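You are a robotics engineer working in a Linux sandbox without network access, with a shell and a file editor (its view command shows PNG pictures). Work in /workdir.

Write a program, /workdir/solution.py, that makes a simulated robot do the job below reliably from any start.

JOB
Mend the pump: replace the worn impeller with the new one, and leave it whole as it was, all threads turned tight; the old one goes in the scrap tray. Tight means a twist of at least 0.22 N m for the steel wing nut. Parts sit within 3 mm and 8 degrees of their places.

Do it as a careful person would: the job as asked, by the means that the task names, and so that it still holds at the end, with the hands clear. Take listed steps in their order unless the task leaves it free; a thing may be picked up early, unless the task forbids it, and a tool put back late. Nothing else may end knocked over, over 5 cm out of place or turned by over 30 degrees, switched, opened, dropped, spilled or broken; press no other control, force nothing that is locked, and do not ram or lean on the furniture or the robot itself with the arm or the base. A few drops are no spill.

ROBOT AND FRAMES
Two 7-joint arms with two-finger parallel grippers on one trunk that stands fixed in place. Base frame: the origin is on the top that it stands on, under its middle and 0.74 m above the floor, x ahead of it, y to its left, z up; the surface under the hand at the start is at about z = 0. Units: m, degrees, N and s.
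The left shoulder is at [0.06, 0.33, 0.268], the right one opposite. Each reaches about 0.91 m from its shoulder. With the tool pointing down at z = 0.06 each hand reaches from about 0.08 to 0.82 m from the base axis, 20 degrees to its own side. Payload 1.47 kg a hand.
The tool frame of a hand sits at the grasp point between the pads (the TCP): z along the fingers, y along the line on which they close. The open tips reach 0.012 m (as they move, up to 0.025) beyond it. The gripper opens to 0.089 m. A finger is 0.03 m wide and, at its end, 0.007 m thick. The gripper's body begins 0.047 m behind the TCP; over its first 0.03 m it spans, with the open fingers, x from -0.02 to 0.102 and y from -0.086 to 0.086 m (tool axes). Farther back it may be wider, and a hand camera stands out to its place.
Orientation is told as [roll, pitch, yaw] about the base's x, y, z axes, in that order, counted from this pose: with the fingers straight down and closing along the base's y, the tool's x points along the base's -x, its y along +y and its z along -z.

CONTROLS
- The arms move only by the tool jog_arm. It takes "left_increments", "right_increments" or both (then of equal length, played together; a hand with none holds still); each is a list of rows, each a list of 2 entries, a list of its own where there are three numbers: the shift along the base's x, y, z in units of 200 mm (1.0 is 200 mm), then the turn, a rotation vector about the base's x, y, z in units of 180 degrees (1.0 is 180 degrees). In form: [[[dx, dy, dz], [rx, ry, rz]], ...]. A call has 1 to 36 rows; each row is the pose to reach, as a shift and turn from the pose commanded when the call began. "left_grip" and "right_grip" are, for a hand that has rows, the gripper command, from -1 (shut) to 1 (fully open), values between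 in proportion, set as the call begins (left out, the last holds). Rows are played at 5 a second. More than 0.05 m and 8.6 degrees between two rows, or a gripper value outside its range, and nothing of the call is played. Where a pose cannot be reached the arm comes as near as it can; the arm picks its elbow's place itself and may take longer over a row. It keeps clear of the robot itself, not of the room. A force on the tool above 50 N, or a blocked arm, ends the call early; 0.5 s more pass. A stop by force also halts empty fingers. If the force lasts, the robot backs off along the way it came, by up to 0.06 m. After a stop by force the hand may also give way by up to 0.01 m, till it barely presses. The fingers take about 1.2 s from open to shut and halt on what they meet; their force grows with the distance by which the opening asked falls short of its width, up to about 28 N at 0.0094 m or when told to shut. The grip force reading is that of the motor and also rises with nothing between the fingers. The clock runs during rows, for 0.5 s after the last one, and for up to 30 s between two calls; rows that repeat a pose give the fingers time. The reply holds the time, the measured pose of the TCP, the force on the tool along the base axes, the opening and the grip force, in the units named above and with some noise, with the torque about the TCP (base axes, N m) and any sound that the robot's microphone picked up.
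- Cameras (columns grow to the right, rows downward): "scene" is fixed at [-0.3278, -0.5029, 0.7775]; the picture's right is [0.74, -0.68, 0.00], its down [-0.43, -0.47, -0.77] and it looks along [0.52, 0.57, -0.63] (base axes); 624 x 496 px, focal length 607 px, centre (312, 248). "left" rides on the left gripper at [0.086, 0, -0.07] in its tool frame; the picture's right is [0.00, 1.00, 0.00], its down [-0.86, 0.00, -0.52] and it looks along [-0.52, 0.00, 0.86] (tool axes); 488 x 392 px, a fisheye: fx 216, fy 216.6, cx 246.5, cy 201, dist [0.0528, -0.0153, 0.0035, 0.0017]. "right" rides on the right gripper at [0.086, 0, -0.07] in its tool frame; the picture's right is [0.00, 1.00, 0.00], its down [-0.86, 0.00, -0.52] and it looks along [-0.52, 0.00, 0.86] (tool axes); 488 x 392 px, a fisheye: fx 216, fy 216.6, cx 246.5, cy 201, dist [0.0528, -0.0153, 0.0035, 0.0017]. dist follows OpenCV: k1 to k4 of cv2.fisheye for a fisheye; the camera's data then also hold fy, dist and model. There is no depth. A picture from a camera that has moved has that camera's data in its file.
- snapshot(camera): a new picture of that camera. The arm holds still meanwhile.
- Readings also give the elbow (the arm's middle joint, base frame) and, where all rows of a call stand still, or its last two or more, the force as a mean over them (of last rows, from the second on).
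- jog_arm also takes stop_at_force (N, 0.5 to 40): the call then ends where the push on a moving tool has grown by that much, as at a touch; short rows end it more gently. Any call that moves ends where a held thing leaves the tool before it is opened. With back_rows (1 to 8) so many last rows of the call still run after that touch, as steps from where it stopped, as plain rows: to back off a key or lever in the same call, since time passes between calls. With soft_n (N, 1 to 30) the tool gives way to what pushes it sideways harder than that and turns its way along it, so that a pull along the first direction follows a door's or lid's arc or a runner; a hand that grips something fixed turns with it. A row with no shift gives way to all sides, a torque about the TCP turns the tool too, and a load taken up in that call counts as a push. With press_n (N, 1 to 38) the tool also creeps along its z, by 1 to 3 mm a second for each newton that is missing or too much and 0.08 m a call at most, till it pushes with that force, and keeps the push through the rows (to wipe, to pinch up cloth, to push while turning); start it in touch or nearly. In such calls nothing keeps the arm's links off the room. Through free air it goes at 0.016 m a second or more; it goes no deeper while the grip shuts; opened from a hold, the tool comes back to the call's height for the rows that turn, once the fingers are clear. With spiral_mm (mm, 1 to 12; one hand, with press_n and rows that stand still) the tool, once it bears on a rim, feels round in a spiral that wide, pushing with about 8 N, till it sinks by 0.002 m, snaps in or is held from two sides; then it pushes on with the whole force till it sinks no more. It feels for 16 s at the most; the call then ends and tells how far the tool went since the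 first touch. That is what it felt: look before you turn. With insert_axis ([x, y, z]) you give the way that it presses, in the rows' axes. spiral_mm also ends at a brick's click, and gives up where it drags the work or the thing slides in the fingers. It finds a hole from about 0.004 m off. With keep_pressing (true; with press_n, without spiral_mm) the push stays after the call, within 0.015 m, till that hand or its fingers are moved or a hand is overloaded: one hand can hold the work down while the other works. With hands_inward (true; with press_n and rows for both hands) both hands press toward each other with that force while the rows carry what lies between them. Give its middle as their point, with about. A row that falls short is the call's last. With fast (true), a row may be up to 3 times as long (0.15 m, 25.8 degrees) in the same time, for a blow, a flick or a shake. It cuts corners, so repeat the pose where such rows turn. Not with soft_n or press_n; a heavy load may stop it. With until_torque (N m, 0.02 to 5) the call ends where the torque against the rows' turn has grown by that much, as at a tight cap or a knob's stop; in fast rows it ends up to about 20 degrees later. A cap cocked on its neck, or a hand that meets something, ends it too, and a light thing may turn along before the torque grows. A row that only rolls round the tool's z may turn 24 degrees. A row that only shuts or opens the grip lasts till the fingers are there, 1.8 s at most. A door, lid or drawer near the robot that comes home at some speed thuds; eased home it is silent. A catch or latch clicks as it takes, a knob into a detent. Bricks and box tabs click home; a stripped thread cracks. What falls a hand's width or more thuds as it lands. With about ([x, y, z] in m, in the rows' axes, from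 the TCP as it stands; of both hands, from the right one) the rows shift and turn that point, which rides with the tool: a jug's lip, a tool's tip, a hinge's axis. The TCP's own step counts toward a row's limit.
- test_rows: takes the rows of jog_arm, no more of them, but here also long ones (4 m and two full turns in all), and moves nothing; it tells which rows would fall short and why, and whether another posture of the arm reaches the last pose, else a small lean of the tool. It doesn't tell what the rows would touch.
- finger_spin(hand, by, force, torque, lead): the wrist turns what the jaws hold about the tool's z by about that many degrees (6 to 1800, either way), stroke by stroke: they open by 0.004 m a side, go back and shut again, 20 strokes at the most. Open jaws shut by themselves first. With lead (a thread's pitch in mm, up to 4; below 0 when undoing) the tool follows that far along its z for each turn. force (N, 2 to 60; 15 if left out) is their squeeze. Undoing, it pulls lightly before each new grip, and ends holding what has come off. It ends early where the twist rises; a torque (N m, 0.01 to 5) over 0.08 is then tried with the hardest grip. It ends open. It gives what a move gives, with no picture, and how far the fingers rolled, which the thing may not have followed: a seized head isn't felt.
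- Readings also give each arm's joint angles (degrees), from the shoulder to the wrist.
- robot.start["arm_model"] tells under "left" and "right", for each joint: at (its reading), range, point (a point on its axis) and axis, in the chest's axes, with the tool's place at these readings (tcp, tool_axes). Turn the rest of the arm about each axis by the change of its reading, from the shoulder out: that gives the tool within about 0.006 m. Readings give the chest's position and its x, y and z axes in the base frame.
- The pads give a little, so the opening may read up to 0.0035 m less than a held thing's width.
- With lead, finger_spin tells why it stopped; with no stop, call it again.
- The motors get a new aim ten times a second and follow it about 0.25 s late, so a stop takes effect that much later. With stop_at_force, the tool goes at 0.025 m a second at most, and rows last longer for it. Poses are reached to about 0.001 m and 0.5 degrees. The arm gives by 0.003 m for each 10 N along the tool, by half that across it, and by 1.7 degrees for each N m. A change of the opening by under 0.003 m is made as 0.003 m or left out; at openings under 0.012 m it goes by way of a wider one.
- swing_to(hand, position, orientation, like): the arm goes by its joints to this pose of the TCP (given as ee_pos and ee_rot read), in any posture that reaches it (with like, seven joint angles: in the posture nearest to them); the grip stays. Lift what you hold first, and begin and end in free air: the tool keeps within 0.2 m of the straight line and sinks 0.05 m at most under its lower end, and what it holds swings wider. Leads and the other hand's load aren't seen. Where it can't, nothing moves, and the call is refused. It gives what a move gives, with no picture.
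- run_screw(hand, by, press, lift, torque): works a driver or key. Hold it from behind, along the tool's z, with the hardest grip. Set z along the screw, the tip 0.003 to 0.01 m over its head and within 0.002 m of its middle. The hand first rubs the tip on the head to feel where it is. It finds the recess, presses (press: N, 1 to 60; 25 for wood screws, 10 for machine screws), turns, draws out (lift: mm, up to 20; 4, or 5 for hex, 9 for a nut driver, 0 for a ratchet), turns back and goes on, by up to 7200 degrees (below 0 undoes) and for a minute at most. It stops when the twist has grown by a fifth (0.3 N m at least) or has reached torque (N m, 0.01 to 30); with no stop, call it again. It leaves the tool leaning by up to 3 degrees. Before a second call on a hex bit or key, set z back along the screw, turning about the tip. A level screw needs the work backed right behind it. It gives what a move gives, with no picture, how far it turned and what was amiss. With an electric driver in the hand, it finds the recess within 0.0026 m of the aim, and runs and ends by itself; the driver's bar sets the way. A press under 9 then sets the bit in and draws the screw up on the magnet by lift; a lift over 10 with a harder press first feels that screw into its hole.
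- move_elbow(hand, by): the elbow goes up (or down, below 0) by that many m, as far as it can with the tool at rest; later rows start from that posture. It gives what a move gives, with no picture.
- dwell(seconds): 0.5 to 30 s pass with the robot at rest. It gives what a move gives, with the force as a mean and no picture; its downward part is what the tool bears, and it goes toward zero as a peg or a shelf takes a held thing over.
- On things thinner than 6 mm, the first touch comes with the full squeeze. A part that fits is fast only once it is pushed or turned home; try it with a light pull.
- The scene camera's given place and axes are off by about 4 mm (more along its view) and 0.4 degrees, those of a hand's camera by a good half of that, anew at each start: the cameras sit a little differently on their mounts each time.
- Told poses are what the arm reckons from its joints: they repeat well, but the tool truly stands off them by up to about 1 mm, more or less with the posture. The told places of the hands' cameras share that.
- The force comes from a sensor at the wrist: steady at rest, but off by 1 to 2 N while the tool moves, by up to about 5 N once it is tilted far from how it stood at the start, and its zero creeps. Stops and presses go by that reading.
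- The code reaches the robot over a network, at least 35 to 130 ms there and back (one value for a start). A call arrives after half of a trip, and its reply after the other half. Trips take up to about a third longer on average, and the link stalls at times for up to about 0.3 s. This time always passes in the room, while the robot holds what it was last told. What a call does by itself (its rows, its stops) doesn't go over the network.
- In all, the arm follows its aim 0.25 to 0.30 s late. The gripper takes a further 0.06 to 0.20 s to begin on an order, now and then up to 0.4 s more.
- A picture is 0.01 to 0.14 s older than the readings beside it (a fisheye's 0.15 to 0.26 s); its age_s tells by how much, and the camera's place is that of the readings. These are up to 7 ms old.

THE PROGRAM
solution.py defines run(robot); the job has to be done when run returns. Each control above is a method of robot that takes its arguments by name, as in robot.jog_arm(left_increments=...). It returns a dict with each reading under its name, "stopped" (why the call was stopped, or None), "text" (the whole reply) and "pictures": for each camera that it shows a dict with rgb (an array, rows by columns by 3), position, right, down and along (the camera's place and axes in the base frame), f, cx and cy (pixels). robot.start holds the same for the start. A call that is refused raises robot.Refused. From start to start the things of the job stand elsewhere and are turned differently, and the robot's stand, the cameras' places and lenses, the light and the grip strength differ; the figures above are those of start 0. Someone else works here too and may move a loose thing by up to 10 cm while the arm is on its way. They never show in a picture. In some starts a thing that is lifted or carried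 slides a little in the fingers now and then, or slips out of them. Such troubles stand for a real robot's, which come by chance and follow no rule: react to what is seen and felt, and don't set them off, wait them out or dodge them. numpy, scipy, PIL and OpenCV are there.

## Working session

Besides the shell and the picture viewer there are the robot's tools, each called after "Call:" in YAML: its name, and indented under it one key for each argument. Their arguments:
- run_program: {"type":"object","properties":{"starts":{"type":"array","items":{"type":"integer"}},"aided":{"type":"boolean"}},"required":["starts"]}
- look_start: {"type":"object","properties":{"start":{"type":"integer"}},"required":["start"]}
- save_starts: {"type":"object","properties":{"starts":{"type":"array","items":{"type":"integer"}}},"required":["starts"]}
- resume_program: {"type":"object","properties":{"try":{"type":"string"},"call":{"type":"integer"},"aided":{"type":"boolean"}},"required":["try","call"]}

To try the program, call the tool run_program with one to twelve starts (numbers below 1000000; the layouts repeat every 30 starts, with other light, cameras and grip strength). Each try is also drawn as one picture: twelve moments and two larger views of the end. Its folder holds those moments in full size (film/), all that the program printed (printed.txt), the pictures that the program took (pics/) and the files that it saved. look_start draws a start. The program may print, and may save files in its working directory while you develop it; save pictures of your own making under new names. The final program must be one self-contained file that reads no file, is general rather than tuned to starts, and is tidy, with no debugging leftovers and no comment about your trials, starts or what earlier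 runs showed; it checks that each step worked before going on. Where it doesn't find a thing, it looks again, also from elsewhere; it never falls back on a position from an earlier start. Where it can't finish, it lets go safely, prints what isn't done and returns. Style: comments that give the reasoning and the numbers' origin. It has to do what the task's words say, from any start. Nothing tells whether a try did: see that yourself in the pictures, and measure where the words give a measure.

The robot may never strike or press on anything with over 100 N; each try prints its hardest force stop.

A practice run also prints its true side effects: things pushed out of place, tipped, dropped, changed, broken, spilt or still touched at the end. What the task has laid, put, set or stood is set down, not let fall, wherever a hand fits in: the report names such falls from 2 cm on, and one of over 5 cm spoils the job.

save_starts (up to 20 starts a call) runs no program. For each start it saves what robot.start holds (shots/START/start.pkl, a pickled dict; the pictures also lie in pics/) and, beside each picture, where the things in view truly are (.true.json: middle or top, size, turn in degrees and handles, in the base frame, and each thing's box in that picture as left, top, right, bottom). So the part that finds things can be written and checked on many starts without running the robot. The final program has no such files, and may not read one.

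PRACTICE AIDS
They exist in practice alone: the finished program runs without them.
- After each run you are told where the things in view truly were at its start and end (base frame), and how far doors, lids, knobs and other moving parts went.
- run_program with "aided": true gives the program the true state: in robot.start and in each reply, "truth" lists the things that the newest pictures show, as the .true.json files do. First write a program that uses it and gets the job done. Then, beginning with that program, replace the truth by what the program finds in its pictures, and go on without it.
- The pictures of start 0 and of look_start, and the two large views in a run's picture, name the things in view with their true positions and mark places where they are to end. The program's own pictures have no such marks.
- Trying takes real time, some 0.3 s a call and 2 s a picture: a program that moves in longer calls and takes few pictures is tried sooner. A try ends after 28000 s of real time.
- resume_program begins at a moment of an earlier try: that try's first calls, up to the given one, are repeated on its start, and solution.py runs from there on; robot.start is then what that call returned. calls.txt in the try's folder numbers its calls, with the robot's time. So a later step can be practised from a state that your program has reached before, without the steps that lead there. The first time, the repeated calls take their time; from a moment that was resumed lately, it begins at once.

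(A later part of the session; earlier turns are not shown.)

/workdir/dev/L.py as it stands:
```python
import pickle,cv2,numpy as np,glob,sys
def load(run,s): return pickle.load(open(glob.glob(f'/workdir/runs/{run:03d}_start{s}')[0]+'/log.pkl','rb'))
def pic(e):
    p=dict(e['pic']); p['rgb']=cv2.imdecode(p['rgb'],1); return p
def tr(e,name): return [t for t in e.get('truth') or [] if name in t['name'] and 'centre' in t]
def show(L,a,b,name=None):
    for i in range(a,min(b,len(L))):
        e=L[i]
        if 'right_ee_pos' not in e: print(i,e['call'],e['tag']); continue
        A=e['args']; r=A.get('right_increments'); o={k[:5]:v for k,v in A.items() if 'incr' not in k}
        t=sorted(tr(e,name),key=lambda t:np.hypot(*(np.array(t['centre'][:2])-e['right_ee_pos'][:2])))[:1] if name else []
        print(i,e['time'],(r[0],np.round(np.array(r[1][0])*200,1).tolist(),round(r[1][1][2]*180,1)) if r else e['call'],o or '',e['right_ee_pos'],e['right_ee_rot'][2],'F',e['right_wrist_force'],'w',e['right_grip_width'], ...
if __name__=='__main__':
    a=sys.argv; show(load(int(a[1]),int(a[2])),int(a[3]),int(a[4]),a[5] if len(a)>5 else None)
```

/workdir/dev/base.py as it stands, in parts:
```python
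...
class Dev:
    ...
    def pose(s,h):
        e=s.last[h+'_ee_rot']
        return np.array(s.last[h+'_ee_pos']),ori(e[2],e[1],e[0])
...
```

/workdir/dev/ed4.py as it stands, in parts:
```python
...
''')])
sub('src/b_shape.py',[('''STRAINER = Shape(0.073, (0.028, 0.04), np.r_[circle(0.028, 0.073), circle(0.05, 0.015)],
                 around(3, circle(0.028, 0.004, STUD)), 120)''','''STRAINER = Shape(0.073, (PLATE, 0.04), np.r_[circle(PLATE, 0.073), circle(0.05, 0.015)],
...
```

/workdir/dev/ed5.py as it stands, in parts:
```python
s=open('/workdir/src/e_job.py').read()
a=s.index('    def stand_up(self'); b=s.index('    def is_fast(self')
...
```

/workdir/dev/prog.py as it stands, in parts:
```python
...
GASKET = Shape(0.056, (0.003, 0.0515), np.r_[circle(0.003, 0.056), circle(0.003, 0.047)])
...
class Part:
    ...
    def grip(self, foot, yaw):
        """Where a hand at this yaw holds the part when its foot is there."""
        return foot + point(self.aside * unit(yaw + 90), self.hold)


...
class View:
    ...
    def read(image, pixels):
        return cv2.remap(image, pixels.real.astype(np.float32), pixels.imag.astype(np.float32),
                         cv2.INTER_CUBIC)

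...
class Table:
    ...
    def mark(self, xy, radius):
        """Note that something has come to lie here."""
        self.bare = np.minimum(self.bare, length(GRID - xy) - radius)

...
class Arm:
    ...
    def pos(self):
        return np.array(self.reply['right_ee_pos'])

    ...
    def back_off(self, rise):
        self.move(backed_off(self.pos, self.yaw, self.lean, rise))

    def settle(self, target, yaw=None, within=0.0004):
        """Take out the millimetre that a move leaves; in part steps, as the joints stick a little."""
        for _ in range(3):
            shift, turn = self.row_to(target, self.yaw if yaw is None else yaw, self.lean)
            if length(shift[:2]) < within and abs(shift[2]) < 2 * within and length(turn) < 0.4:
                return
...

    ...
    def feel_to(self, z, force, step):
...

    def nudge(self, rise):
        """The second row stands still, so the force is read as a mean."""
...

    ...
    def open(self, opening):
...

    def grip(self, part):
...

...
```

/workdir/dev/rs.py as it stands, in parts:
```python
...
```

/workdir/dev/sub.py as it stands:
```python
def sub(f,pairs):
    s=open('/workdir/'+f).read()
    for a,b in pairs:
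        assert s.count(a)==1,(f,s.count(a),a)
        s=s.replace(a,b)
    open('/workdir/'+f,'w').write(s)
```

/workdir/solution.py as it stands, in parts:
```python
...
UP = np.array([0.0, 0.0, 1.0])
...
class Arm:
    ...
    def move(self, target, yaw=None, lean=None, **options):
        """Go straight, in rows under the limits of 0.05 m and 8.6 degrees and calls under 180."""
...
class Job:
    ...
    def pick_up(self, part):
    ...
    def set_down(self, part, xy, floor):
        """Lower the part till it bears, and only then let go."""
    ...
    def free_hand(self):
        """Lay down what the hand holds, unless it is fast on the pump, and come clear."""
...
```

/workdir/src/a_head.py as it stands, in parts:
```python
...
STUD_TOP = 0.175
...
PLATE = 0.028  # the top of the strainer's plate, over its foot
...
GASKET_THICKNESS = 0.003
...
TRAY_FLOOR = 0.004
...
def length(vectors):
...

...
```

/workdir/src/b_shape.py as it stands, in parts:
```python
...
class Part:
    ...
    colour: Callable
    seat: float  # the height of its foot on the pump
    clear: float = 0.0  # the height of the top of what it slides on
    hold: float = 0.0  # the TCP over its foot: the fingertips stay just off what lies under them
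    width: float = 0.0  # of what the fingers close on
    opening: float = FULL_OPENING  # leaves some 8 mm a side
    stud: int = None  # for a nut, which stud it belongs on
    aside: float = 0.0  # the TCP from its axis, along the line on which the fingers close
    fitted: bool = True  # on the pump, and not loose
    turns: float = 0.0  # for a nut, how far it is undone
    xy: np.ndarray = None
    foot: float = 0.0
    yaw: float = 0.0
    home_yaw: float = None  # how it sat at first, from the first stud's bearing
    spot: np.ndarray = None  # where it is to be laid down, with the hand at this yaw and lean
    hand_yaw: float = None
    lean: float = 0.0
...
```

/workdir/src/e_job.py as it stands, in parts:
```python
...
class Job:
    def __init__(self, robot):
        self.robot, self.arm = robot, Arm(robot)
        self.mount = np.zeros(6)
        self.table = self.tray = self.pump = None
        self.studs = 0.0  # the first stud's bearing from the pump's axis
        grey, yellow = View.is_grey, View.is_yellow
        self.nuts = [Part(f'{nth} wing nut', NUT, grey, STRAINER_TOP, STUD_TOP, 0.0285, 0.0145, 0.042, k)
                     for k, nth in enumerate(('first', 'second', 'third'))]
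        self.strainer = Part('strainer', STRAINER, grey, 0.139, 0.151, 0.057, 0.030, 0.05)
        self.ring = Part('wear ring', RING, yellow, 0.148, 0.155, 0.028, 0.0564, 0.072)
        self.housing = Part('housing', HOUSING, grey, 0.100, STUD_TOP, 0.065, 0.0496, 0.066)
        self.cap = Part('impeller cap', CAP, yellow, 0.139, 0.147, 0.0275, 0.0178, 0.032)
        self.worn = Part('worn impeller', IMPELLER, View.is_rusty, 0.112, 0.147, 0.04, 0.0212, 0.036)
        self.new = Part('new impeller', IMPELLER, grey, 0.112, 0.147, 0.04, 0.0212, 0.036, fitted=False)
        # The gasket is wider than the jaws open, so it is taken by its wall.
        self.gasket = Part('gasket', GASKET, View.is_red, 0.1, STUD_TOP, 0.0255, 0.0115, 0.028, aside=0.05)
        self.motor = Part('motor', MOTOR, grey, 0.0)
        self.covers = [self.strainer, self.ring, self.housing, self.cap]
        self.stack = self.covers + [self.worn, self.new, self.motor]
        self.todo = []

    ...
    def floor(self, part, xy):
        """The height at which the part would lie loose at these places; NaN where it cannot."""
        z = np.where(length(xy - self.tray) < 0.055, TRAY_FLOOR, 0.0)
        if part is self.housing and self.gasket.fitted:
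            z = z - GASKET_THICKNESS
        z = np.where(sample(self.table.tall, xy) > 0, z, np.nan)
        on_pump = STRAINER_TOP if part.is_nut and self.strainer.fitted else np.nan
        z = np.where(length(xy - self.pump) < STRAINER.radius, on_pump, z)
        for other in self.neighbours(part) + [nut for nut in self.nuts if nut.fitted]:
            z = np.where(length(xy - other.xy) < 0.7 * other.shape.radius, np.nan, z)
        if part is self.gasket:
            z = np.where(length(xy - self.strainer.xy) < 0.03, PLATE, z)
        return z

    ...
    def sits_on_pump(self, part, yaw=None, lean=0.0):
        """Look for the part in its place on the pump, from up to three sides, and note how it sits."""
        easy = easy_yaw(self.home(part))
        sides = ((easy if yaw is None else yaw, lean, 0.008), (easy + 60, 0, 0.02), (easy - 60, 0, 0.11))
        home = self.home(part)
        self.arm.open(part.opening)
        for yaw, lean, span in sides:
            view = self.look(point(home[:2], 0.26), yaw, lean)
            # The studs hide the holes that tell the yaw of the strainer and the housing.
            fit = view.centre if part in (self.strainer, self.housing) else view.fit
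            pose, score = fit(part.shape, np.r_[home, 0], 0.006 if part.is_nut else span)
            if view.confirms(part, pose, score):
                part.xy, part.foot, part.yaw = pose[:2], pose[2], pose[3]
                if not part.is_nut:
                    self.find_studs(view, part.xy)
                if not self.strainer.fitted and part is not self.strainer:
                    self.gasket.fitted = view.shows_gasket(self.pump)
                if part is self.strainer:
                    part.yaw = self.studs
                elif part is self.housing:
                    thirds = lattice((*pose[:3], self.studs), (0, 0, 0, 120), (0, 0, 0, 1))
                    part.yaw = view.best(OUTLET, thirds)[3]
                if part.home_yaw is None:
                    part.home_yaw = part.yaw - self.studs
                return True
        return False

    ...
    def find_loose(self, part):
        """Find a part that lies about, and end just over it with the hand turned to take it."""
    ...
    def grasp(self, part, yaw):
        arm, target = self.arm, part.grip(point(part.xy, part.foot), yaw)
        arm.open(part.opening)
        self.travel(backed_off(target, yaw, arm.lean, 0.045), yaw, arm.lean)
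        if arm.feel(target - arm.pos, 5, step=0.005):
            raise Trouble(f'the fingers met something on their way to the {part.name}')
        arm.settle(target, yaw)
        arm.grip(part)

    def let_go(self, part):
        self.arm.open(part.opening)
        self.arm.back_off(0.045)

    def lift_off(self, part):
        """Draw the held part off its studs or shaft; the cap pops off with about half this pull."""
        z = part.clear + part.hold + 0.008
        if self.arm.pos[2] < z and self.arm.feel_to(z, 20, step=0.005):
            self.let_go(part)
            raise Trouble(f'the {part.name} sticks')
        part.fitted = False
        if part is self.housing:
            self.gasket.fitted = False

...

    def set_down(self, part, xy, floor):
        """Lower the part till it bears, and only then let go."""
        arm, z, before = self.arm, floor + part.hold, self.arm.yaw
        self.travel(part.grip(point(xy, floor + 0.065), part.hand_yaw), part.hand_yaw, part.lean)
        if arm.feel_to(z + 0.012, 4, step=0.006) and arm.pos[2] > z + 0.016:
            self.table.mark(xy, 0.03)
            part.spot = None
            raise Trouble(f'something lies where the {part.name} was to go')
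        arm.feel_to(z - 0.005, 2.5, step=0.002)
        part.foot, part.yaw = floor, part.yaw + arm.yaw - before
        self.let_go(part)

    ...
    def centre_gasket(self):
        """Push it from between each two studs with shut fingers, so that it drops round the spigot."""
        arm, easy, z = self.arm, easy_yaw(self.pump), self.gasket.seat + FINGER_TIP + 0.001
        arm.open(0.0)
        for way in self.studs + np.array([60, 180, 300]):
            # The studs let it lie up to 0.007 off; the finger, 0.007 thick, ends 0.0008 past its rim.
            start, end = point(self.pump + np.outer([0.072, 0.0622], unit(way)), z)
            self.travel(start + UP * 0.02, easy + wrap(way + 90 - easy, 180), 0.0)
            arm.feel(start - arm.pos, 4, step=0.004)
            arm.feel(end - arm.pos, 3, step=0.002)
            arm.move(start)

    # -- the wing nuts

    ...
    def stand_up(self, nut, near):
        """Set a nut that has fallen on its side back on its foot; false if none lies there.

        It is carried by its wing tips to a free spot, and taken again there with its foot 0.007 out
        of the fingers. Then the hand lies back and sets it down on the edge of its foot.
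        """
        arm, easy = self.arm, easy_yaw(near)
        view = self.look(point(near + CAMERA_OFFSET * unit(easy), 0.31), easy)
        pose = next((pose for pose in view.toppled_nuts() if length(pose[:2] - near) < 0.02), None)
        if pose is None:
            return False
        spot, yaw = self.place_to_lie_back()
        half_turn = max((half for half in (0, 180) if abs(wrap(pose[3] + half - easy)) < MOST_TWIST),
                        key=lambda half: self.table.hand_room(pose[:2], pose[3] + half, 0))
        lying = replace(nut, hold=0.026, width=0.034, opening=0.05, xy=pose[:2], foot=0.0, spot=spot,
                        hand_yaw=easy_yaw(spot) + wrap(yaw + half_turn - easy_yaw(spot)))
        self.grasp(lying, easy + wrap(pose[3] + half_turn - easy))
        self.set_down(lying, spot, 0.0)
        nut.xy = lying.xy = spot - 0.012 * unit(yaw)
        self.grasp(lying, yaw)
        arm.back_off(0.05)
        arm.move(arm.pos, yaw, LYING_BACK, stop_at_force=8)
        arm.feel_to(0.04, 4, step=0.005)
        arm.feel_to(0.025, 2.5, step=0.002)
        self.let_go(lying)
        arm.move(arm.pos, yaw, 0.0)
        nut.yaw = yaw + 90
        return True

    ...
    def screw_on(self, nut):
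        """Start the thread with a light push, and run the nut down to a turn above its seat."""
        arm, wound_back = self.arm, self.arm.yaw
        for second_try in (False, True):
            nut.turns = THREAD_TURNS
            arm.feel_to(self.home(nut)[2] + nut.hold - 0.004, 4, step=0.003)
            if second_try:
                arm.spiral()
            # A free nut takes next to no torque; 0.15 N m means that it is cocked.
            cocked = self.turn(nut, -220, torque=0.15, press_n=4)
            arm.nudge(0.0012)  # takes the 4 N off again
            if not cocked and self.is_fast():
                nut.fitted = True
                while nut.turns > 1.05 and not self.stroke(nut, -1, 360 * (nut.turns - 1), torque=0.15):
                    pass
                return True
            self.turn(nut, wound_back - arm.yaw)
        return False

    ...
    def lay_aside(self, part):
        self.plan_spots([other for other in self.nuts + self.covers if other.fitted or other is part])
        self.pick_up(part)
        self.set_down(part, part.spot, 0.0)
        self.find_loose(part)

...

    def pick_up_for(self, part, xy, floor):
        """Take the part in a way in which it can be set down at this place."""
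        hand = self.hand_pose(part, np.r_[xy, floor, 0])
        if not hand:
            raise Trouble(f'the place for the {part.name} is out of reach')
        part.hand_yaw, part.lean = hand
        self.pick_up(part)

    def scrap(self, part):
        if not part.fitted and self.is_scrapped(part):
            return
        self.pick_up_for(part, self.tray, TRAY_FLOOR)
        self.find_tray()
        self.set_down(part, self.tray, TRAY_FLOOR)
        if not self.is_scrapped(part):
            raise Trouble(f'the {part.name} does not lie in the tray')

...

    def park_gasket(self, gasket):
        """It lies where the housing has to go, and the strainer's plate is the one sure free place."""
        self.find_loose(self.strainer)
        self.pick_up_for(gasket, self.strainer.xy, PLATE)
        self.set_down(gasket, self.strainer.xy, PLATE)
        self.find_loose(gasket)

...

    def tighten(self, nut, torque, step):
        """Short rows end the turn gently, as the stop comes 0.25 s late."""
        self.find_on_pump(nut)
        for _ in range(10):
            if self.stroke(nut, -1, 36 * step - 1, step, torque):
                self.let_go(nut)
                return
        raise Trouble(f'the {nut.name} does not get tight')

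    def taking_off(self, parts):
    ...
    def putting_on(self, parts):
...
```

```bash
cd /workdir/dev && python rs.py 20 17 469 'have the gasket under the housing' 'have the gasket under the housing' 'return probe(J, L)' && cat >> ../solution.py <<'E'
def probe(J, L):
    g, arm = J.gasket, J.arm
    g.fitted = False; g.xy = J.housing.spot
    for k in range(3):
        try:
            J.pick_up(g); xy = g.xy.copy(); g.hand_yaw = arm.yaw; p = arm.pos
            arm.move(p + UP * 0.04)
            for d in ([0.04, 0.0], [-0.04, 0.0], [0.04, 0], [0, 0.039], [0, 0], [0.0, 0.039], [0, 0]):
                arm.move(p + np.r_[d, 0.04] * 0.99)
                t = [t for t in L.truth if 'gasket' in t['name']][0]
            print(k, 'held', t['foot_top_z'], t['tilt'], np.round(arm.pos, 4))
            J.set_down(g, xy, 0.0)
        except Trouble as t:
            print(k, t); J.free_hand()
E
```

```text
ok 103257
```

Call:
resume_program:
  try: "020_start17"
  call: 469
  aided: true

```text
start 17: the program ran to its end; ended at 790 s after 47 calls; force stops 0; side effects: none; picture: runs/025_start17/film.png
truly, at the start (base frame, m): pump gasket middle [0.175, 0.05, 0.101], turned -90.0 degrees; new impeller middle [0.136, -0.203, 0.013], turned 20.0 degrees; pump housing middle [0.184, 0.042, 0.129], turned -90.0 degrees; pump strainer middle [0.175, 0.05, 0.164], turned -90.0 degrees; steel wing nut middle [0.237, 0.05, 0.177], turned -90.0 degrees; steel wing nut middle [0.144, 0.104, 0.177], turned -90.0 degrees; steel wing nut middle [0.144, -0.004, 0.177], turned -90.0 degrees; scrap tray top [0.298, -0.19, 0.004], turned 114.0 degrees; pump leaflet middle [0.446, 0.214, 0.133], turned -89.0 degrees; scrap tray middle [0.298, -0.19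, 0.014], turned -66.0 degrees; pump motor middle [0.175, 0.05, 0.088], turned -90.0 degrees; slide box middle [0.28, -0.46, 0.01], turned -94.0 degrees
truly, at the end (base frame, m): pump gasket middle [0.256, 0.254, 0.002], turned -93.0 degrees; new impeller middle [0.176, 0.05, 0.125], turned 30.0 degrees; pump housing middle [0.185, 0.042, 0.126], turned -90.0 degrees; wear ring middle [0.451, -0.261, 0.007], turned -91.0 degrees; pump strainer middle [0.44, -0.11, 0.025], turned -90.0 degrees; impeller cap middle [0.175, 0.05, 0.145], turned -90.0 degrees; steel wing nut middle [0.31, -0.049, 0.01], turned -178.0 degrees; steel wing nut middle [0.349, -0.32, 0.01], turned -140.0 degrees; steel wing nut middle [0.42, -0.36, 0.01], turned -144.0 degrees; worn impeller middle [0.298, -0.192, 0.017], turned -90.0 degrees; scrap tray top [0.298, -0.19, 0.004], turned 114.0 degrees; pump motor middle [0.175, 0.05, 0.088], turned -90.0 degrees; pump leaflet middle [0.446, 0.214, 0.133], turned -89.0 degrees
12/740s 0 the fingers shut to 0.0 m, not on the gasket
22/753s 1 the fingers met something on their way to the gasket
45/786s 2 the fingers shut to 0.0 m, not on the gasket
```

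```bash
cd /workdir && python dev/L.py 25 17 5 47 gasket | cut -c1-200 | grep -v "snapshot\|dwell\|test_rows"; grep see runs/025_start17/steps.txt
```

```text
7 734.8 (2, [5.0, -7.5, -60.8], 0.0) {'stop_': 6} [0.2634, 0.2071, 0.0703] -105.0 F [-0.8, 0.4, -0.2] w 0.0281  ([0.216, 0.22], 0.0, -91.0, 0)
8 737.2 (9, [1.0, 0.0, -44.8], 0.0) {'stop_': 5} [0.2653, 0.2079, 0.0257] -105.0 F [-0.8, 0.5, -0.2] w 0.0281  ([0.216, 0.22], 0.0, -91.0, 0)
9 738.0 (1, [-0.6, -0.5, -0.1], -0.1)  [0.2643, 0.2078, 0.026] -105.0 F [-1.1, 0.5, -0.1] w 0.0281  ([0.216, 0.22], 0.0, -91.0, 0)
10 738.8 (1, [0.1, -0.5, -0.4], -0.1)  [0.2646, 0.2073, 0.0256] -105.0 F [-0.9, 0.5, -0.2] w 0.0281  ([0.216, 0.22], 0.0, -91.0, 0)
11 740.5 (1, [0.0, 0.0, 0.0], 0.0) {'right': -1} [0.265, 0.2076, 0.0273] -105.0 F [-1.4, -0.2, 1.2] w 0.0 [' the held thing left the too'] ([0.216, 0.222], 0.0, -92.0, 0)
12 741.9 (1, [0.0, 0.0, 0.0], 0.0) {'right': -0.3707865168539325} [0.2651, 0.2076, 0.0272] -105.0 F [-0.8, 0.5, -0.2] w 0.0281  ([0.216, 0.222], 0.0, -92.0, 0)
13 743.9 (6, [0.0, 0.0, 202.8], -0.0)  [0.2651, 0.2081, 0.2308] -105.0 F [-1.1, 0.5, -0.1] w 0.0281  ([0.216, 0.222], 0.0, -92.0, 0)
15 745.0 (2, [0.0, 0.0, 79.2], -0.0)  [0.2654, 0.2076, 0.3088] -105.0 F [-0.9, 0.3, -0.4] w 0.0281  ([0.216, 0.222], 0.0, -92.0, 0)
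16 746.2 (3, [-8.8, -16.7, 1.2], -20.8)  [0.2561, 0.1905, 0.311] -126.0 F [-0.7, 0.6, -0.2] w 0.0281  ([0.216, 0.222], 0.0, -92.0, 0)
17 748.0 (5, [0.5, 0.4, -179.5], 0.2)  [0.2567, 0.1914, 0.1301] -126.0 F [-0.9, 0.6, -0.1] w 0.0281  ([0.216, 0.222], 0.0, -92.0, 0)
20 750.3 (2, [0.0, 0.9, -60.0], -0.0)  [0.2571, 0.1923, 0.0711] -125.7 F [-0.7, 0.5, -0.2] w 0.0281  ([0.217, 0.222], 0.0, -92.0, 0)
21 753.2 (10, [-0.4, 0.0, -45.6], 0.0) {'stop_': 5} [0.2568, 0.1926, 0.028] -125.7 F [-1.0, -0.1, 0.7] w 0.0281 [' the force on the tool chang'] ([0.255, 0.254], 0.0, -93.0, 0)
22 755.0 (6, [0.0, 0.0, 202.0], -0.0)  [0.2561, 0.1918, 0.2296] -125.6 F [-0.8, 0.5, -0.5] w 0.0281  ([0.255, 0.254], 0.0, -93.0, 0)
24 756.4 (3, [0.7, 0.7, -98.1], -0.2)  [0.2579, 0.1926, 0.1313] -126.0 F [-0.8, 0.3, 0.0] w 0.0281  ([0.255, 0.254], 0.0, -93.0, 0)
28 759.4 (5, [0.0, 0.0, 178.4], -0.0)  [0.2567, 0.193, 0.3104] -126.0 F [-1.1, 0.6, -0.3] w 0.0281  ([0.255, 0.254], 0.0, -93.0, 0)
29 760.6 (3, [-40.4, 28.7, -0.4], 20.2)  [0.2178, 0.2214, 0.3103] -105.5 F [-0.9, 0.4, -0.3] w 0.0281  ([0.255, 0.254], 0.0, -93.0, 0)
30 761.6 (2, [-1.5, 0.3, -65.3], -0.3)  [0.2152, 0.2222, 0.2445] -106.0 F [-0.7, 0.7, -0.2] w 0.0281  ([0.255, 0.254], 0.0, -93.0, 0)
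34 764.5 (2, [0.0, 0.0, 65.2], 0.0)  [0.2155, 0.2224, 0.309] -106.0 F [-1.1, 0.4, -0.5] w 0.0281  ([0.255, 0.254], 0.0, -93.0, 0)
35 767.8 (13, [23.6, -16.1, 1.0], -92.5)  [0.2392, 0.2061, 0.31] 161.4 F [-0.6, 0.6, -0.6] w 0.0281  ([0.255, 0.254], 0.0, -93.0, 0)
36 775.5 (5, [-0.1, 0.2, -178.5], 0.1) {'stop_': 6} [0.239, 0.2058, 0.1313] 161.6 F [-1.0, 0.4, -0.1] w 0.0281  ([0.255, 0.254], 0.0, -93.0, 0)
39 780.0 (2, [0.2, 1.1, -61.2], 0.0) {'stop_': 6} [0.2393, 0.2077, 0.07] 161.5 F [-0.9, 0.6, 0.0] w 0.0281  ([0.255, 0.254], 0.0, -93.0, 0)
40 782.4 (9, [-0.2, -0.7, -44.5], 0.0) {'stop_': 5} [0.2396, 0.2065, 0.0258] 161.5 F [-1.0, 0.4, -0.4] w 0.0281  ([0.255, 0.254], 0.0, -93.0, 0)
41 783.2 (1, [-0.3, 0.3, -0.2], 0.1)  [0.2385, 0.2073, 0.0259] 161.6 F [-0.9, 0.5, -0.2] w 0.0281  ([0.255, 0.254], 0.0, -93.0, 0)
42 784.1 (1, [0.5, -0.2, -0.3], 0.0)  [0.2387, 0.2071, 0.0259] 161.6 F [-0.9, 0.4, -0.2] w 0.0281  ([0.255, 0.254], 0.0, -93.0, 0)
43 784.9 (1, [0.3, -0.1, -0.3], 0.0)  [0.2395, 0.2065, 0.0259] 161.6 F [-1.0, 0.3, -0.3] w 0.0281  ([0.255, 0.254], 0.0, -93.0, 0)
44 786.5 (1, [0.0, 0.0, 0.0], 0.0) {'right': -1} [0.2396, 0.207, 0.027] 161.5 F [-0.9, 0.4, 2.6] w 0.0  ([0.256, 0.254], 0.0, -93.0, 0)
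45 787.7 (1, [0.0, 0.0, 0.0], 0.0) {'right': -0.3707865168539325} [0.2394, 0.2067, 0.0256] 161.5 F [-1.0, 0.5, -0.2] w 0.0281  ([0.256, 0.254], 0.0, -93.0, 0)
46 789.6 (6, [0.0, 0.0, 204.4], 0.0)  [0.2397, 0.2059, 0.2298] 161.6 F [-1.2, 0.6, -0.5] w 0.0281  ([0.256, 0.254], 0.0, -93.0, 0)
7/731s   see gasket [0.2161, 0.2202, 0.0, 0.0] 1.99 True
20/749s   see gasket [0.2163, 0.2217, 0.0, 0.0] 2.04 True
27/758s   see gasket [0.2341, 0.2428, 0.0, 0.0] 0.35 False
39/777s   see gasket [0.2549, 0.2544, 0.0, 0.0] 1.79 True
```

```bash
cd /workdir/dev && cat > ed6.py <<'E'
from sub import sub
s=open('/workdir/src/e_job.py').read()
a=s.index('    def park_gasket(self'); b=s.index('    def tighten(self')
s=s[:a]+'''    def stack_on_strainer(self, part):
        self.find_loose(self.strainer)
        self.pick_up_for(part, self.strainer.xy)
        self.set_down(part, self.strainer.xy)
        self.find_loose(part)

    def see_to_gasket(self, _):
        """If it has dropped from under the housing, the pump is opened once more to lay it in.

        It most likely lies in the housing's spot, and the table has no room for a second one.
        """
        gasket, housing = self.gasket, self.housing
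        if not gasket.fitted:
            gasket.xy = housing.spot
            self.find_loose(gasket)
            self.table.mark(gasket.xy, GASKET.radius)
            self.todo[1:1] = [('take off the housing', self.stack_on_strainer, housing),
                              *self.taking_off([self.cap, self.new]),
                              *self.putting_on([gasket, self.new, self.cap, housing])]

'''+s[b:]
open('/workdir/src/e_job.py','w').write(s)
sub('src/e_job.py',[
('''        if part is self.housing and self.gasket.fitted:
            z = z - GASKET_THICKNESS
''',''),
('''        if part is self.gasket:
            z = np.where(length(xy - self.strainer.xy) < 0.03, PLATE, z)
''','''        if part is self.housing:
            z = np.where(length(xy - self.strainer.xy) < 0.025, PLATE, z)
            z = z - GASKET_THICKNESS * self.gasket.fitted
'''),
('''        arm.settle(target, yaw)
        arm.grip(part)
''','''        arm.settle(target, yaw)
        if part is self.gasket:
            # It is so thin that the fingers ride up over it unless their tips are on the table.
            arm.feel_to(target[2] - 0.005, 2.5, step=0.0015)
        arm.grip(part)
'''),
('''    def set_down(self, part, xy, floor):
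        """Lower the part till it bears, and only then let go."""
''','''    def set_down(self, part, xy):
        """Lower the part till it bears, and only then let go."""
        floor = np.nan_to_num(self.floor(part, xy))
'''),
('self.set_down(lying, spot, 0.0)','self.set_down(lying, spot)'),
('''        self.set_down(part, part.spot, 0.0)
        self.find_loose''','''        self.set_down(part, part.spot)
        self.find_loose'''),
('self.set_down(part, part.spot, 0.0)','self.set_down(part, part.spot)'),
('def pick_up_for(self, part, xy, floor):','def pick_up_for(self, part, xy):'),
('np.r_[xy, floor, 0])','np.r_[xy, np.nan_to_num(self.floor(part, xy)), 0])'),
('self.pick_up_for(part, self.tray, TRAY_FLOOR)','self.pick_up_for(part, self.tray)'),
('self.set_down(part, self.tray, TRAY_FLOOR)','self.set_down(part, self.tray)'),
])
E
python ed6.py; python rs.py 20 17 469 'have the gasket under the housing' 'put on the first wing nut' 'J.gasket.fitted = False'
```

```text
ok 103559
```

Call:
resume_program:
  try: "020_start17"
  call: 469
  aided: true

```text
start 17: the program ran to its end; ended at 1274 s after 359 calls; force stops 0; side effects: none; picture: runs/026_start17/film.png
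truly, at the start (base frame, m): pump gasket middle [0.175, 0.05, 0.101], turned -90.0 degrees; new impeller middle [0.136, -0.203, 0.013], turned 20.0 degrees; pump housing middle [0.184, 0.042, 0.129], turned -90.0 degrees; pump strainer middle [0.175, 0.05, 0.164], turned -90.0 degrees; steel wing nut middle [0.237, 0.05, 0.177], turned -90.0 degrees; steel wing nut middle [0.144, 0.104, 0.177], turned -90.0 degrees; steel wing nut middle [0.144, -0.004, 0.177], turned -90.0 degrees; scrap tray top [0.298, -0.19, 0.004], turned 114.0 degrees; pump leaflet middle [0.446, 0.214, 0.133], turned -89.0 degrees; scrap tray middle [0.298, -0.19, 0.014], turned -66.0 degrees; pump motor middle [0.175, 0.05, 0.088], turned -90.0 degrees; slide box middle [0.28, -0.46, 0.01], turned -94.0 degrees
truly, at the end (base frame, m): pump gasket middle [0.176, 0.051, 0.102], turned -116.0 degrees; pump housing middle [0.184, 0.043, 0.129], turned -90.0 degrees; wear ring middle [0.176, 0.051, 0.155], turned -91.0 degrees; pump strainer middle [0.176, 0.05, 0.164], turned -90.0 degrees; impeller cap middle [0.175, 0.05, 0.145], turned -91.0 degrees; steel wing nut middle [0.237, 0.051, 0.178], turned -6.0 degrees; steel wing nut middle [0.349, -0.32, 0.01], turned -140.0 degrees; steel wing nut middle [0.42, -0.36, 0.01], turned -144.0 degrees; worn impeller middle [0.298, -0.192, 0.017], turned -90.0 degrees; scrap tray top [0.298, -0.19, 0.004], turned 114.0 degrees; pump motor middle [0.175, 0.05, 0.088], turned -90.0 degrees; pump leaflet middle [0.446, 0.214, 0.133], turned -89.0 degrees; scrap tray middle [0.298, -0.19, 0.014], turned -66.0 degrees
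truly, parts that move: green mailer left inner wall turns from 90 (shut) to 0 (open) degrees: -0 at the start, -0 to -0 on the way, -0 at the end; green mailer left outer wall turns from 90 (shut) to 0 (open) degrees: -0 at the start, -0 to -0 on the way, -0 at the end; green mailer left wall top turns from 90 (shut) to 0 (open) degrees: -0 at the start, -0 to -0 on the way, -0 at the end; green mailer left lid wing turns from 90 (shut) to 0 (open) degrees: 0 at the start, 0 to 0 on the way, 0 at the end
53/795s Trouble: the impeller cap sticks
359/1274s left 0
```

```bash
cd /workdir && grep -v "  see" runs/026_start17/steps.txt | cut -c1-80; python dev/L.py 26 17 48 54 cap | cut -c1-200 | grep -v "snapshot\|dwell\|test_rows"; python - <<'E'
import sys; sys.path.insert(0,'dev')
from L import *
L=load(26,17)
for i,e in enumerate(L):
    if e['tag']=='put on the gasket' and 'right_ee_pos' in e and e['right_ee_pos'][2]<0.14 and e['call']=='jog_arm':
        t=tr(e,'gasket')[0]; print(i,e['right_ee_pos'],e['right_wrist_force'],e['right_grip_width'],'S' if e['stopped'] else '',t['centre'],t['tilt'])
E
```

```text
0/0s have the gasket under the housing [0.1758, 0.0509] -0.09
7/731s take off the housing [0.1758, 0.0509] -0.09
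39/776s take off the impeller cap [0.1751, 0.0502] 0.35
53/795s Trouble: the impeller cap sticks
76/825s take off the new impeller [0.1757, 0.05] 0.33
100/860s put on the gasket [0.1759, 0.0504] 0.37
148/940s put on the new impeller [0.1753, 0.0502] 0.32
174/975s put on the impeller cap [0.1755, 0.0501] 0.32
203/1016s put on the housing [0.1754, 0.0502] 0.51
247/1094s put on the wear ring [0.1756, 0.0504] 0.25
273/1135s put on the strainer [0.1754, 0.0503] 0.3
293/1163s put on the first wing nut [0.1763, 0.0499] -0.52
359/1274s left 0
48 789.3 (1, [0.3, 0.1, -0.4], -0.0)  [0.1755, 0.0507, 0.1662] -136.7 F [-0.6, 0.5, 0.3] w 0.0324  ([0.175, 0.05], 0.139, -90.0, 0)
49 790.8 (1, [0.0, 0.0, 0.0], 0.0) {'right': -1} [0.1755, 0.0505, 0.1663] -136.7 F [-1.9, 1.3, -0.2] w 0.0175  ([0.175, 0.05], 0.139, -90.0, 0)
50 792.4 (4, [0.0, 0.0, 16.2], 0.0) {'stop_': 20} [0.1754, 0.0499, 0.1685] -136.8 F [-0.5, 2.7, 0.2] w 0.0175 ['heard: pop', ' the force on the tool chang'] ([0.175, 0.05], 0.14, -90.0, 2)
51 793.6 (1, [0.0, 0.0, 0.0], 0.0) {'right': -0.2808988764044943} [0.176, 0.0509, 0.1673] -136.8 F [-0.9, 0.5, -0.3] w 0.0316  ([0.175, 0.05], 0.14, -89.0, 0)
52 794.7 (2, [0.0, 0.0, 45.0], 0.0)  [0.1761, 0.0502, 0.2129] -136.8 F [-0.9, 0.6, -0.5] w 0.0316  ([0.175, 0.05], 0.14, -89.0, 0)
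53 795.5 (1, [0.0, 0.0, 17.1], -0.0)  [0.1761, 0.0503, 0.2294] -136.8 F [-0.8, 0.4, -0.5] w 0.0316  ([0.175, 0.05], 0.14, -89.0, 0)
100 [0.1494, -0.1899, 0.1283] [-1.0, 0.7, -0.2] 0.0281  [0.216, 0.22, 0.001] 0
105 [0.2559, 0.1898, 0.1315] [-0.9, 0.8, -0.2] 0.0281  [0.216, 0.22, 0.001] 0
108 [0.2568, 0.1906, 0.07] [-0.9, 0.7, -0.1] 0.0281  [0.216, 0.22, 0.001] 0
109 [0.2565, 0.1916, 0.0257] [-0.8, 0.6, -0.1] 0.0281  [0.216, 0.22, 0.001] 0
110 [0.2566, 0.1915, 0.0259] [-0.8, 0.6, -0.3] 0.0281  [0.216, 0.22, 0.001] 0
111 [0.2565, 0.1915, 0.0258] [-0.8, 0.7, -0.3] 0.0281  [0.216, 0.22, 0.001] 0
112 [0.2568, 0.1911, 0.0255] [-0.9, 0.7, -0.3] 0.0281  [0.216, 0.22, 0.001] 0
113 [0.2567, 0.1912, 0.0253] [-0.8, 0.4, 0.1] 0.0276 S [0.216, 0.22, 0.001] 0
114 [0.2568, 0.1912, 0.0254] [-0.6, 0.5, 0.1] 0.0112  [0.217, 0.221, 0.002] 0
121 [0.201, 0.0066, 0.131] [-0.9, 0.1, 0.7] 0.0112 S [0.176, 0.05, 0.107] 0
122 [0.201, 0.0066, 0.131] [-0.8, 0.5, 0.0] 0.0281  [0.176, 0.05, 0.102] 0
128 [0.2117, 0.1141, 0.1266] [-1.0, 0.4, -0.2] 0.0  [0.176, 0.05, 0.102] 0
129 [0.2068, 0.1043, 0.1257] [-0.9, 0.5, -0.1] 0.0  [0.176, 0.05, 0.102] 0
130 [0.2108, 0.1125, 0.1264] [-0.9, 0.3, -0.2] 0.0  [0.176, 0.05, 0.102] 0
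134 [0.1037, 0.0502, 0.1257] [-1.0, 0.5, -0.2] 0.0  [0.176, 0.05, 0.102] 0
135 [0.1141, 0.0498, 0.127] [-1.0, 0.5, -0.2] 0.0  [0.176, 0.05, 0.102] 0
136 [0.1033, 0.0498, 0.1256] [-0.9, 0.3, -0.2] 0.0  [0.176, 0.05, 0.102] 0
140 [0.2119, -0.012, 0.1262] [-0.9, 0.5, -0.2] 0.0  [0.176, 0.05, 0.102] 0
141 [0.2074, -0.0031, 0.1259] [-0.6, 0.5, -0.1] 0.0  [0.176, 0.05, 0.102] 0
142 [0.2123, -0.0114, 0.126] [-1.0, 0.6, -0.1] 0.0  [0.176, 0.05, 0.102] 0
143 [0.2128, -0.0112, 0.1274] [-0.7, -0.2, 2.7] 0.0281  [0.176, 0.05, 0.102] 0
```

```bash
cd /workdir && python dev/L.py 26 17 308 322 nut | cut -c1-230 | grep -v "snapshot\|dwell\|test_rows"; cd dev; cat > ed7.py <<'E'
from sub import sub
sub('src/e_job.py',[
('''        """Draw the held part off its studs or shaft; the cap pops off with about half this pull."""
        z = part.clear + part.hold + 0.008
        if self.arm.pos[2] < z and self.arm.feel_to(z, 20, step=0.005):
''','''        """Draw the held part off its studs or shaft. The cap pops off, which can stop the first pull."""
        z = part.clear + part.hold + 0.008
        if self.arm.pos[2] < z and all(self.arm.feel_to(z, 20, step=0.005) for _ in range(2)):
'''),
('''            arm.move(start)
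''','''            arm.move(start)
        arm.back_off(0.08)
'''),
])
E
python ed7.py; python rs.py 20 1 182 'take off the second wing nut' 'take off the second wing nut' 'J.nuts[1].fitted = False; J.nuts[1].turns = 6; J.nuts[1].xy = J.arm.pos[:2]; J.free_hand(); J.take_stock(J.nuts[1])'
```

```text
308 1187.3 (1, [0.1, -0.3, 0.5], -0.1)  [0.2386, 0.0482, 0.2119] -5.0 F [-1.0, 0.7, -0.6] w 0.0149  ([0.24, 0.048], 0.183, -4.0, 0)
309 1188.1 (1, [-0.2, 0.8, -0.3], -0.1)  [0.2383, 0.0498, 0.2118] -5.0 F [-1.0, 0.6, -0.6] w 0.0149  ([0.239, 0.05], 0.183, -4.0, 0)
310 1189.8 (5, [-0.0, -0.0, -14.3], 0.0) {'stop_': 4} [0.2372, 0.0505, 0.2016] -5.0 F [-2.9, 2.1, -0.2] w 0.0149 [' the force on the tool chang'] ([0.237, 0.051], 0.173, -6.0, 0)
311 1192.7 (10, [-0.0, -0.0, -0.6], -220.0) {'until': 0.15, 'press': 4} [0.2369, 0.0507, 0.2008] 134.8 F [-5.4, 1.5, 3.5] w 0.0149  ([0.237, 0.051], 0.172, 134.0, 0)
312 1193.7 (2, [0.0, 0.0, 1.2], 0.0)  [0.2369, 0.0507, 0.2009] 134.7 F [-3.6, 1.2, 1.8] w 0.0149  ([0.237, 0.051], 0.172, 134.0, 0)
313 1195.0 (3, [0.0, 0.0, 3.0], 0.0) {'stop_': 3} [0.2369, 0.0507, 0.2009] 134.7 F [-3.2, 2.2, -0.3] w 0.0149 [' the force on the tool chang'] ([0.237, 0.051], 0.172, 134.0, 0)
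314 1196.0 (2, [0.0, 0.0, 0.0], 0.0)  [0.2369, 0.0506, 0.2009] 134.7 F [-3.2, 2.2, -0.3] w 0.0149  ([0.237, 0.051], 0.172, 134.0, 0)
315 1197.2 (1, [0.0, 0.0, 0.0], 0.0) {'right': -0.05617977528089879} [0.2383, 0.0499, 0.2006] 134.7 F [-1.0, 0.6, -0.4] w 0.042  ([0.237, 0.051], 0.172, 134.0, 0)
316 1199.7 (8, [0.0, 0.0, 0.0], 180.1)  [0.2385, 0.0501, 0.2006] -45.1 F [-0.8, 0.8, -0.3] w 0.042  ([0.237, 0.051], 0.172, 134.0, 0)
317 1200.5 (1, [-1.1, 0.4, 0.2], -0.0)  [0.2371, 0.0497, 0.2006] -45.2 F [-1.0, 0.8, -0.4] w 0.042  ([0.237, 0.051], 0.172, 134.0, 0)
318 1201.3 (1, [-0.1, 0.6, 0.2], -0.0)  [0.2369, 0.0509, 0.2016] -45.2 F [-1.1, 0.5, -0.4] w 0.042  ([0.237, 0.051], 0.172, 134.0, 0)
319 1202.1 (1, [0.0, -0.2, -0.5], -0.0)  [0.2368, 0.0512, 0.2006] -45.2 F [-0.9, 0.5, -0.4] w 0.042  ([0.237, 0.051], 0.172, 134.0, 0)
320 1203.8 (1, [0.0, 0.0, 0.0], 0.0) {'right': -1} [0.2366, 0.0509, 0.2006] -45.2 F [-1.5, -0.3, -0.2] w 0.0149  ([0.237, 0.051], 0.172, 134.0, 0)
321 1205.8 (7, [-0.0, -0.0, -0.4], -159.7) {'until': 0.15} [0.2371, 0.0505, 0.2001] 155.2 F [-1.3, 0.1, -0.2] w 0.0149  ([0.237, 0.051], 0.172, -26.0, 0)
ok 101160
```

Call:
resume_program:
  try: "020_start1"
  call: 182
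  aided: true

```text
start 1: the program ran to its end; ended at 637 s after 252 calls; force stops 0; side effects: su nut1 is still touched; picture: runs/027_start1/film.png
truly, at the start (base frame, m): pump gasket middle [0.175, 0.05, 0.101], turned -90.0 degrees; new impeller middle [0.112, -0.126, 0.013], turned 46.0 degrees; pump housing middle [0.184, 0.042, 0.129], turned -90.0 degrees; pump strainer middle [0.175, 0.05, 0.164], turned -90.0 degrees; steel wing nut middle [0.237, 0.05, 0.177], turned -90.0 degrees; steel wing nut middle [0.144, 0.104, 0.177], turned -90.0 degrees; steel wing nut middle [0.144, -0.004, 0.177], turned -90.0 degrees; scrap tray top [0.245, -0.156, 0.004], turned 86.0 degrees; pump leaflet middle [0.415, 0.165, 0.133], turned -98.0 degrees; pump motor middle [0.175, 0.05, 0.088], turned -90.0 degrees; scrap tray middle [0.245, -0.156, 0.014], turned -94.0 degrees
truly, at the end (base frame, m): pump gasket middle [0.175, 0.05, 0.102], turned -90.0 degrees; new impeller middle [0.112, -0.126, 0.013], turned 46.0 degrees; pump housing middle [0.184, 0.042, 0.129], turned -90.0 degrees; pump strainer middle [0.175, 0.05, 0.164], turned -90.0 degrees; steel wing nut middle [0.4, -0.289, 0.01], turned -139.0 degrees; steel wing nut middle [0.382, -0.246, 0.017], turned 138.0 degrees; steel wing nut middle [0.144, -0.003, 0.177], turned -90.0 degrees; scrap tray top [0.245, -0.156, 0.004], turned 86.0 degrees; scrap tray middle [0.245, -0.156, 0.014], turned -94.0 degrees; slide box middle [0.28, -0.46, 0.01], turned -94.0 degrees; pump motor middle [0.175, 0.05, 0.088], turned -90.0 degrees; green mailer left lid wing middle [0.274, -0.614, 0.002], turned to 0.0 degrees (shut 90.0, open 0.0); green mailer left inner wall middle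 [0.108, -0.523, 0.002], turned to -0.0 degrees (shut 90.0, open 0.0); green mailer left back ear middle [0.191, -0.607, 0.002], turned to 0.0 degrees (shut 90.0, open 0.0); pump leaflet middle [0.415, 0.165, 0.133], turned -98.0 degrees; green mailer left wall top middle [0.108, -0.558, 0.002], turned to -0.0 degrees (shut 90.0, open 0.0)
truly, parts that move: green mailer left lid wing turns from 90 (shut) to 0 (open) degrees: 0 at the start, 0 to 0 on the way, 0 at the end; green mailer left inner wall turns from 90 (shut) to 0 (open) degrees: -0 at the start, -0 to -0 on the way, -0 at the end; green mailer left back ear turns from 90 (shut) to 0 (open) degrees: 0 at the start, 0 to 0 on the way, 0 at the end; green mailer left wall top turns from 90 (shut) to 0 (open) degrees: -0 at the start, -0 to -0 on the way, -0 at the end; green mailer left outer wall turns from 90 (shut) to 0 (open) degrees: -0 at the start, -0 to -0 on the way, -0 at the end; green mailer lid turns from 90 (shut) to 0 (open) degrees: -0 at the start, -0 to -0 on the way, -0 at the end
54/376s Trouble: the fingers shut to 0.0232 m, not on the second wing nut
103/441s Trouble: the fingers shut to 0.0236 m, not on the second wing nut
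153/508s Trouble: the fingers shut to 0.014 m, not on the second wing nut
202/573s Trouble: the fingers shut to 0.0232 m, not on the second wing nut
252/637s Trouble: the fingers shut to 0.014 m, not on the second wing nut
252/637s left 1
```

```bash
cd /workdir && python dev/L.py 27 1 22 56 nut | cut -c1-200 | grep -v "snapshot\|dwell\|test_rows"
```

```text
25 337.1 (2, [1.1, 9.7, 46.1], 0.0)  [0.1804, 0.142, 0.3095] -96.6 F [-0.6, -0.5, -0.1] w 0.0416  ([0.144, -0.003], 0.167, -90.0, 0)
26 340.7 (15, [54.3, -118.3, 0.5], -107.6)  [0.2343, 0.024, 0.3108] 155.7 F [-0.8, -0.1, 0.6] w 0.0416  ([0.144, -0.003], 0.167, -90.0, 0)
27 341.7 (2, [-15.0, 6.8, -47.3], -0.1)  [0.2192, 0.0313, 0.263] 155.5 F [-0.7, -0.1, 0.7] w 0.0416  ([0.144, -0.003], 0.167, -90.0, 0)
31 344.1 (2, [15.4, -7.1, 46.6], -0.1)  [0.2352, 0.0237, 0.3102] 155.5 F [-0.6, 0.0, 0.7] w 0.0416  ([0.144, -0.003], 0.167, -90.0, 0)
32 347.5 (14, [12.3, -379.9, -0.2], 99.4)  [0.2474, -0.3562, 0.3095] -103.8 F [-0.5, -0.5, 0.1] w 0.0416  ([0.343, -0.233], -0.005, 166.0, 90)
33 348.6 move_elbow {'hand': 'right', 'by': 0.3} [0.2475, -0.3557, 0.3096] -104.0 F [-0.7, -0.5, 0.4] w 0.0416 ['right hand out of reach, app'] ([0.343, -0.233], -0.005, 166.0, 90)
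34 350.4 (6, [0.0, -0.5, -213.1], -0.0)  [0.247, -0.3561, 0.0959] -104.0 F [-0.7, -0.4, 0.3] w 0.0416  ([0.343, -0.233], -0.005, 166.0, 90)
38 353.1 (4, [0.0, 0.0, 133.3], 0.0)  [0.2466, -0.3565, 0.2301] -103.9 F [-0.5, -1.0, 0.5] w 0.0416  ([0.343, -0.233], -0.005, 166.0, 90)
39 356.3 (13, [106.4, 119.0, -0.1], -97.3)  [0.3538, -0.2373, 0.2298] 158.6 F [-0.4, -0.4, 0.8] w 0.0416  ([0.343, -0.233], -0.005, 166.0, 90)
40 357.7 (4, [-0.8, -0.2, -133.3], 0.2)  [0.3523, -0.2381, 0.0962] 158.7 F [-0.6, -0.8, 0.7] w 0.0416  ([0.343, -0.233], -0.005, 166.0, 90)
43 360.6 (4, [0.0, 0.0, 133.4], 0.0)  [0.352, -0.2379, 0.2297] 158.7 F [-0.5, -0.6, 0.1] w 0.0416  ([0.343, -0.233], -0.005, 166.0, 90)
44 362.4 (6, [-90.0, -22.3, 80.3], 40.4)  [0.2625, -0.2603, 0.31] -160.7 F [-0.2, -0.6, 0.7] w 0.0416  ([0.343, -0.233], -0.005, 166.0, 90)
48 365.1 (1, [0.0, 0.0, 0.0], 0.0) {'right': 0.12359550561797761} [0.2628, -0.2601, 0.3096] -160.9 F [-0.3, -0.5, 0.5] w 0.0497  ([0.343, -0.233], -0.005, 166.0, 90)
49 369.1 (17, [81.0, 28.6, -79.6], -124.3)  [0.3445, -0.2318, 0.2303] 74.7 F [-0.7, -0.6, 0.7] w 0.0497  ([0.343, -0.233], -0.005, 166.0, 90)
50 370.4 move_elbow {'hand': 'right', 'by': 0.3} [0.3436, -0.2314, 0.2306] 74.9 F [-0.7, -0.5, 0.6] w 0.0497 ['right hand out of reach, app'] ([0.343, -0.233], -0.005, 166.0, 90)
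51 371.8 (4, [0.2, -0.1, -159.6], -0.1)  [0.3442, -0.231, 0.0717] 74.9 F [-1.0, -0.8, 0.5] w 0.0497  ([0.343, -0.233], -0.005, 166.0, 90)
52 374.4 (10, [-0.4, -0.5, -45.7], 0.0) {'stop_': 5} [0.3437, -0.2312, 0.0253] 74.9 F [-0.5, -0.7, 0.9] w 0.0497  ([0.343, -0.233], -0.005, 166.0, 90)
53 375.8 (1, [0.0, 0.0, 0.0], 0.0) {'right': -1} [0.3459, -0.23, 0.0316] 75.0 F [-3.2, 0.2, 17.0] w 0.0232  ([0.341, -0.231], -0.006, 168.0, 87)
54 378.2 (1, [0.0, 0.0, 0.0], 0.0) {'right': 0.12359550561797761} [0.3465, -0.2297, 0.0332] 75.0 F [-0.7, -0.5, 0.6] w 0.05  ([0.355, -0.231], -0.008, -175.0, 67)
55 379.8 (5, [0.0, 0.0, 196.8], 0.0)  [0.3428, -0.2322, 0.2214] 74.6 F [-0.5, -0.7, 0.3] w 0.05  ([0.356, -0.235], -0.005, 170.0, 90)
```

```bash
cd /workdir/dev; cat > ed8.py <<'E'
from sub import sub
sub('src/b_shape.py',[('''    fitted: bool = True''','''    flat: bool = False  # so low that the fingers ride up over it unless their tips are on the table
    fitted: bool = True''')])
sub('src/e_job.py',[
('''        if part is self.gasket:
            # It is so thin that the fingers ride up over it unless their tips are on the table.
            arm.feel_to(target[2] - 0.005, 2.5, step=0.0015)
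''','''        if part.flat:
            arm.feel_to(target[2] - 0.007, 2.5, step=0.0015)
'''),
("View.is_red, 0.1, STUD_TOP, 0.0255, 0.0115, 0.028, aside=0.05)","View.is_red, 0.1, STUD_TOP, 0.026, 0.0115, 0.028,\n                           aside=0.05, flat=True)"),
('''opening=0.05, xy=pose[:2], foot=0.0, spot=spot,
                        hand_yaw''','''opening=0.048, flat=True, xy=pose[:2], foot=0.0,
                        spot=spot, hand_yaw'''),
('arm.nudge(0.0012)  # takes the 4 N off again','arm.nudge(0.002)  # takes the push off again'),
])
E
python ed8.py; python rs.py 20 1 182 'take off the second wing nut' 'take off the second wing nut' 'globals()["TRIES"] = 2; J.nuts[1].fitted = False; J.nuts[1].turns = 6; J.nuts[1].xy = J.arm.pos[:2]; J.free_hand()'
```

```text
ok 101202
```

Call:
resume_program:
  try: "020_start1"
  call: 182
  aided: true

```text
start 1: the program ran to its end; ended at 342 s after 30 calls; force stops 0; side effects: none; picture: runs/028_start1/film.png
truly, at the start (base frame, m): pump gasket middle [0.175, 0.05, 0.101], turned -90.0 degrees; new impeller middle [0.112, -0.126, 0.013], turned 46.0 degrees; pump housing middle [0.184, 0.042, 0.129], turned -90.0 degrees; pump strainer middle [0.175, 0.05, 0.164], turned -90.0 degrees; steel wing nut middle [0.237, 0.05, 0.177], turned -90.0 degrees; steel wing nut middle [0.144, 0.104, 0.177], turned -90.0 degrees; steel wing nut middle [0.144, -0.004, 0.177], turned -90.0 degrees; scrap tray top [0.245, -0.156, 0.004], turned 86.0 degrees; pump leaflet middle [0.415, 0.165, 0.133], turned -98.0 degrees; pump motor middle [0.175, 0.05, 0.088], turned -90.0 degrees; scrap tray middle [0.245, -0.156, 0.014], turned -94.0 degrees
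truly, at the end (base frame, m): 
truly, parts that move: green mailer left lid wing turns from 90 (shut) to 0 (open) degrees: 0 at the start, 0 to 0 on the way, 0 at the end; green mailer left back ear turns from 90 (shut) to 0 (open) degrees: 0 at the start, 0 to 0 on the way, 0 at the end; green mailer left inner wall turns from 90 (shut) to 0 (open) degrees: -0 at the start, -0 to -0 on the way, -0 at the end; green mailer tuck flap turns from 90 (shut) to 0 (open) degrees: -0 at the start, -0 to -0 on the way, -0 at the end; green mailer left outer wall turns from 90 (shut) to 0 (open) degrees: -0 at the start, -0 to -0 on the way, -0 at the end; green mailer left wall top turns from 90 (shut) to 0 (open) degrees: -0 at the start, -0 to -0 on the way, -0 at the end
30/342s left 0
```

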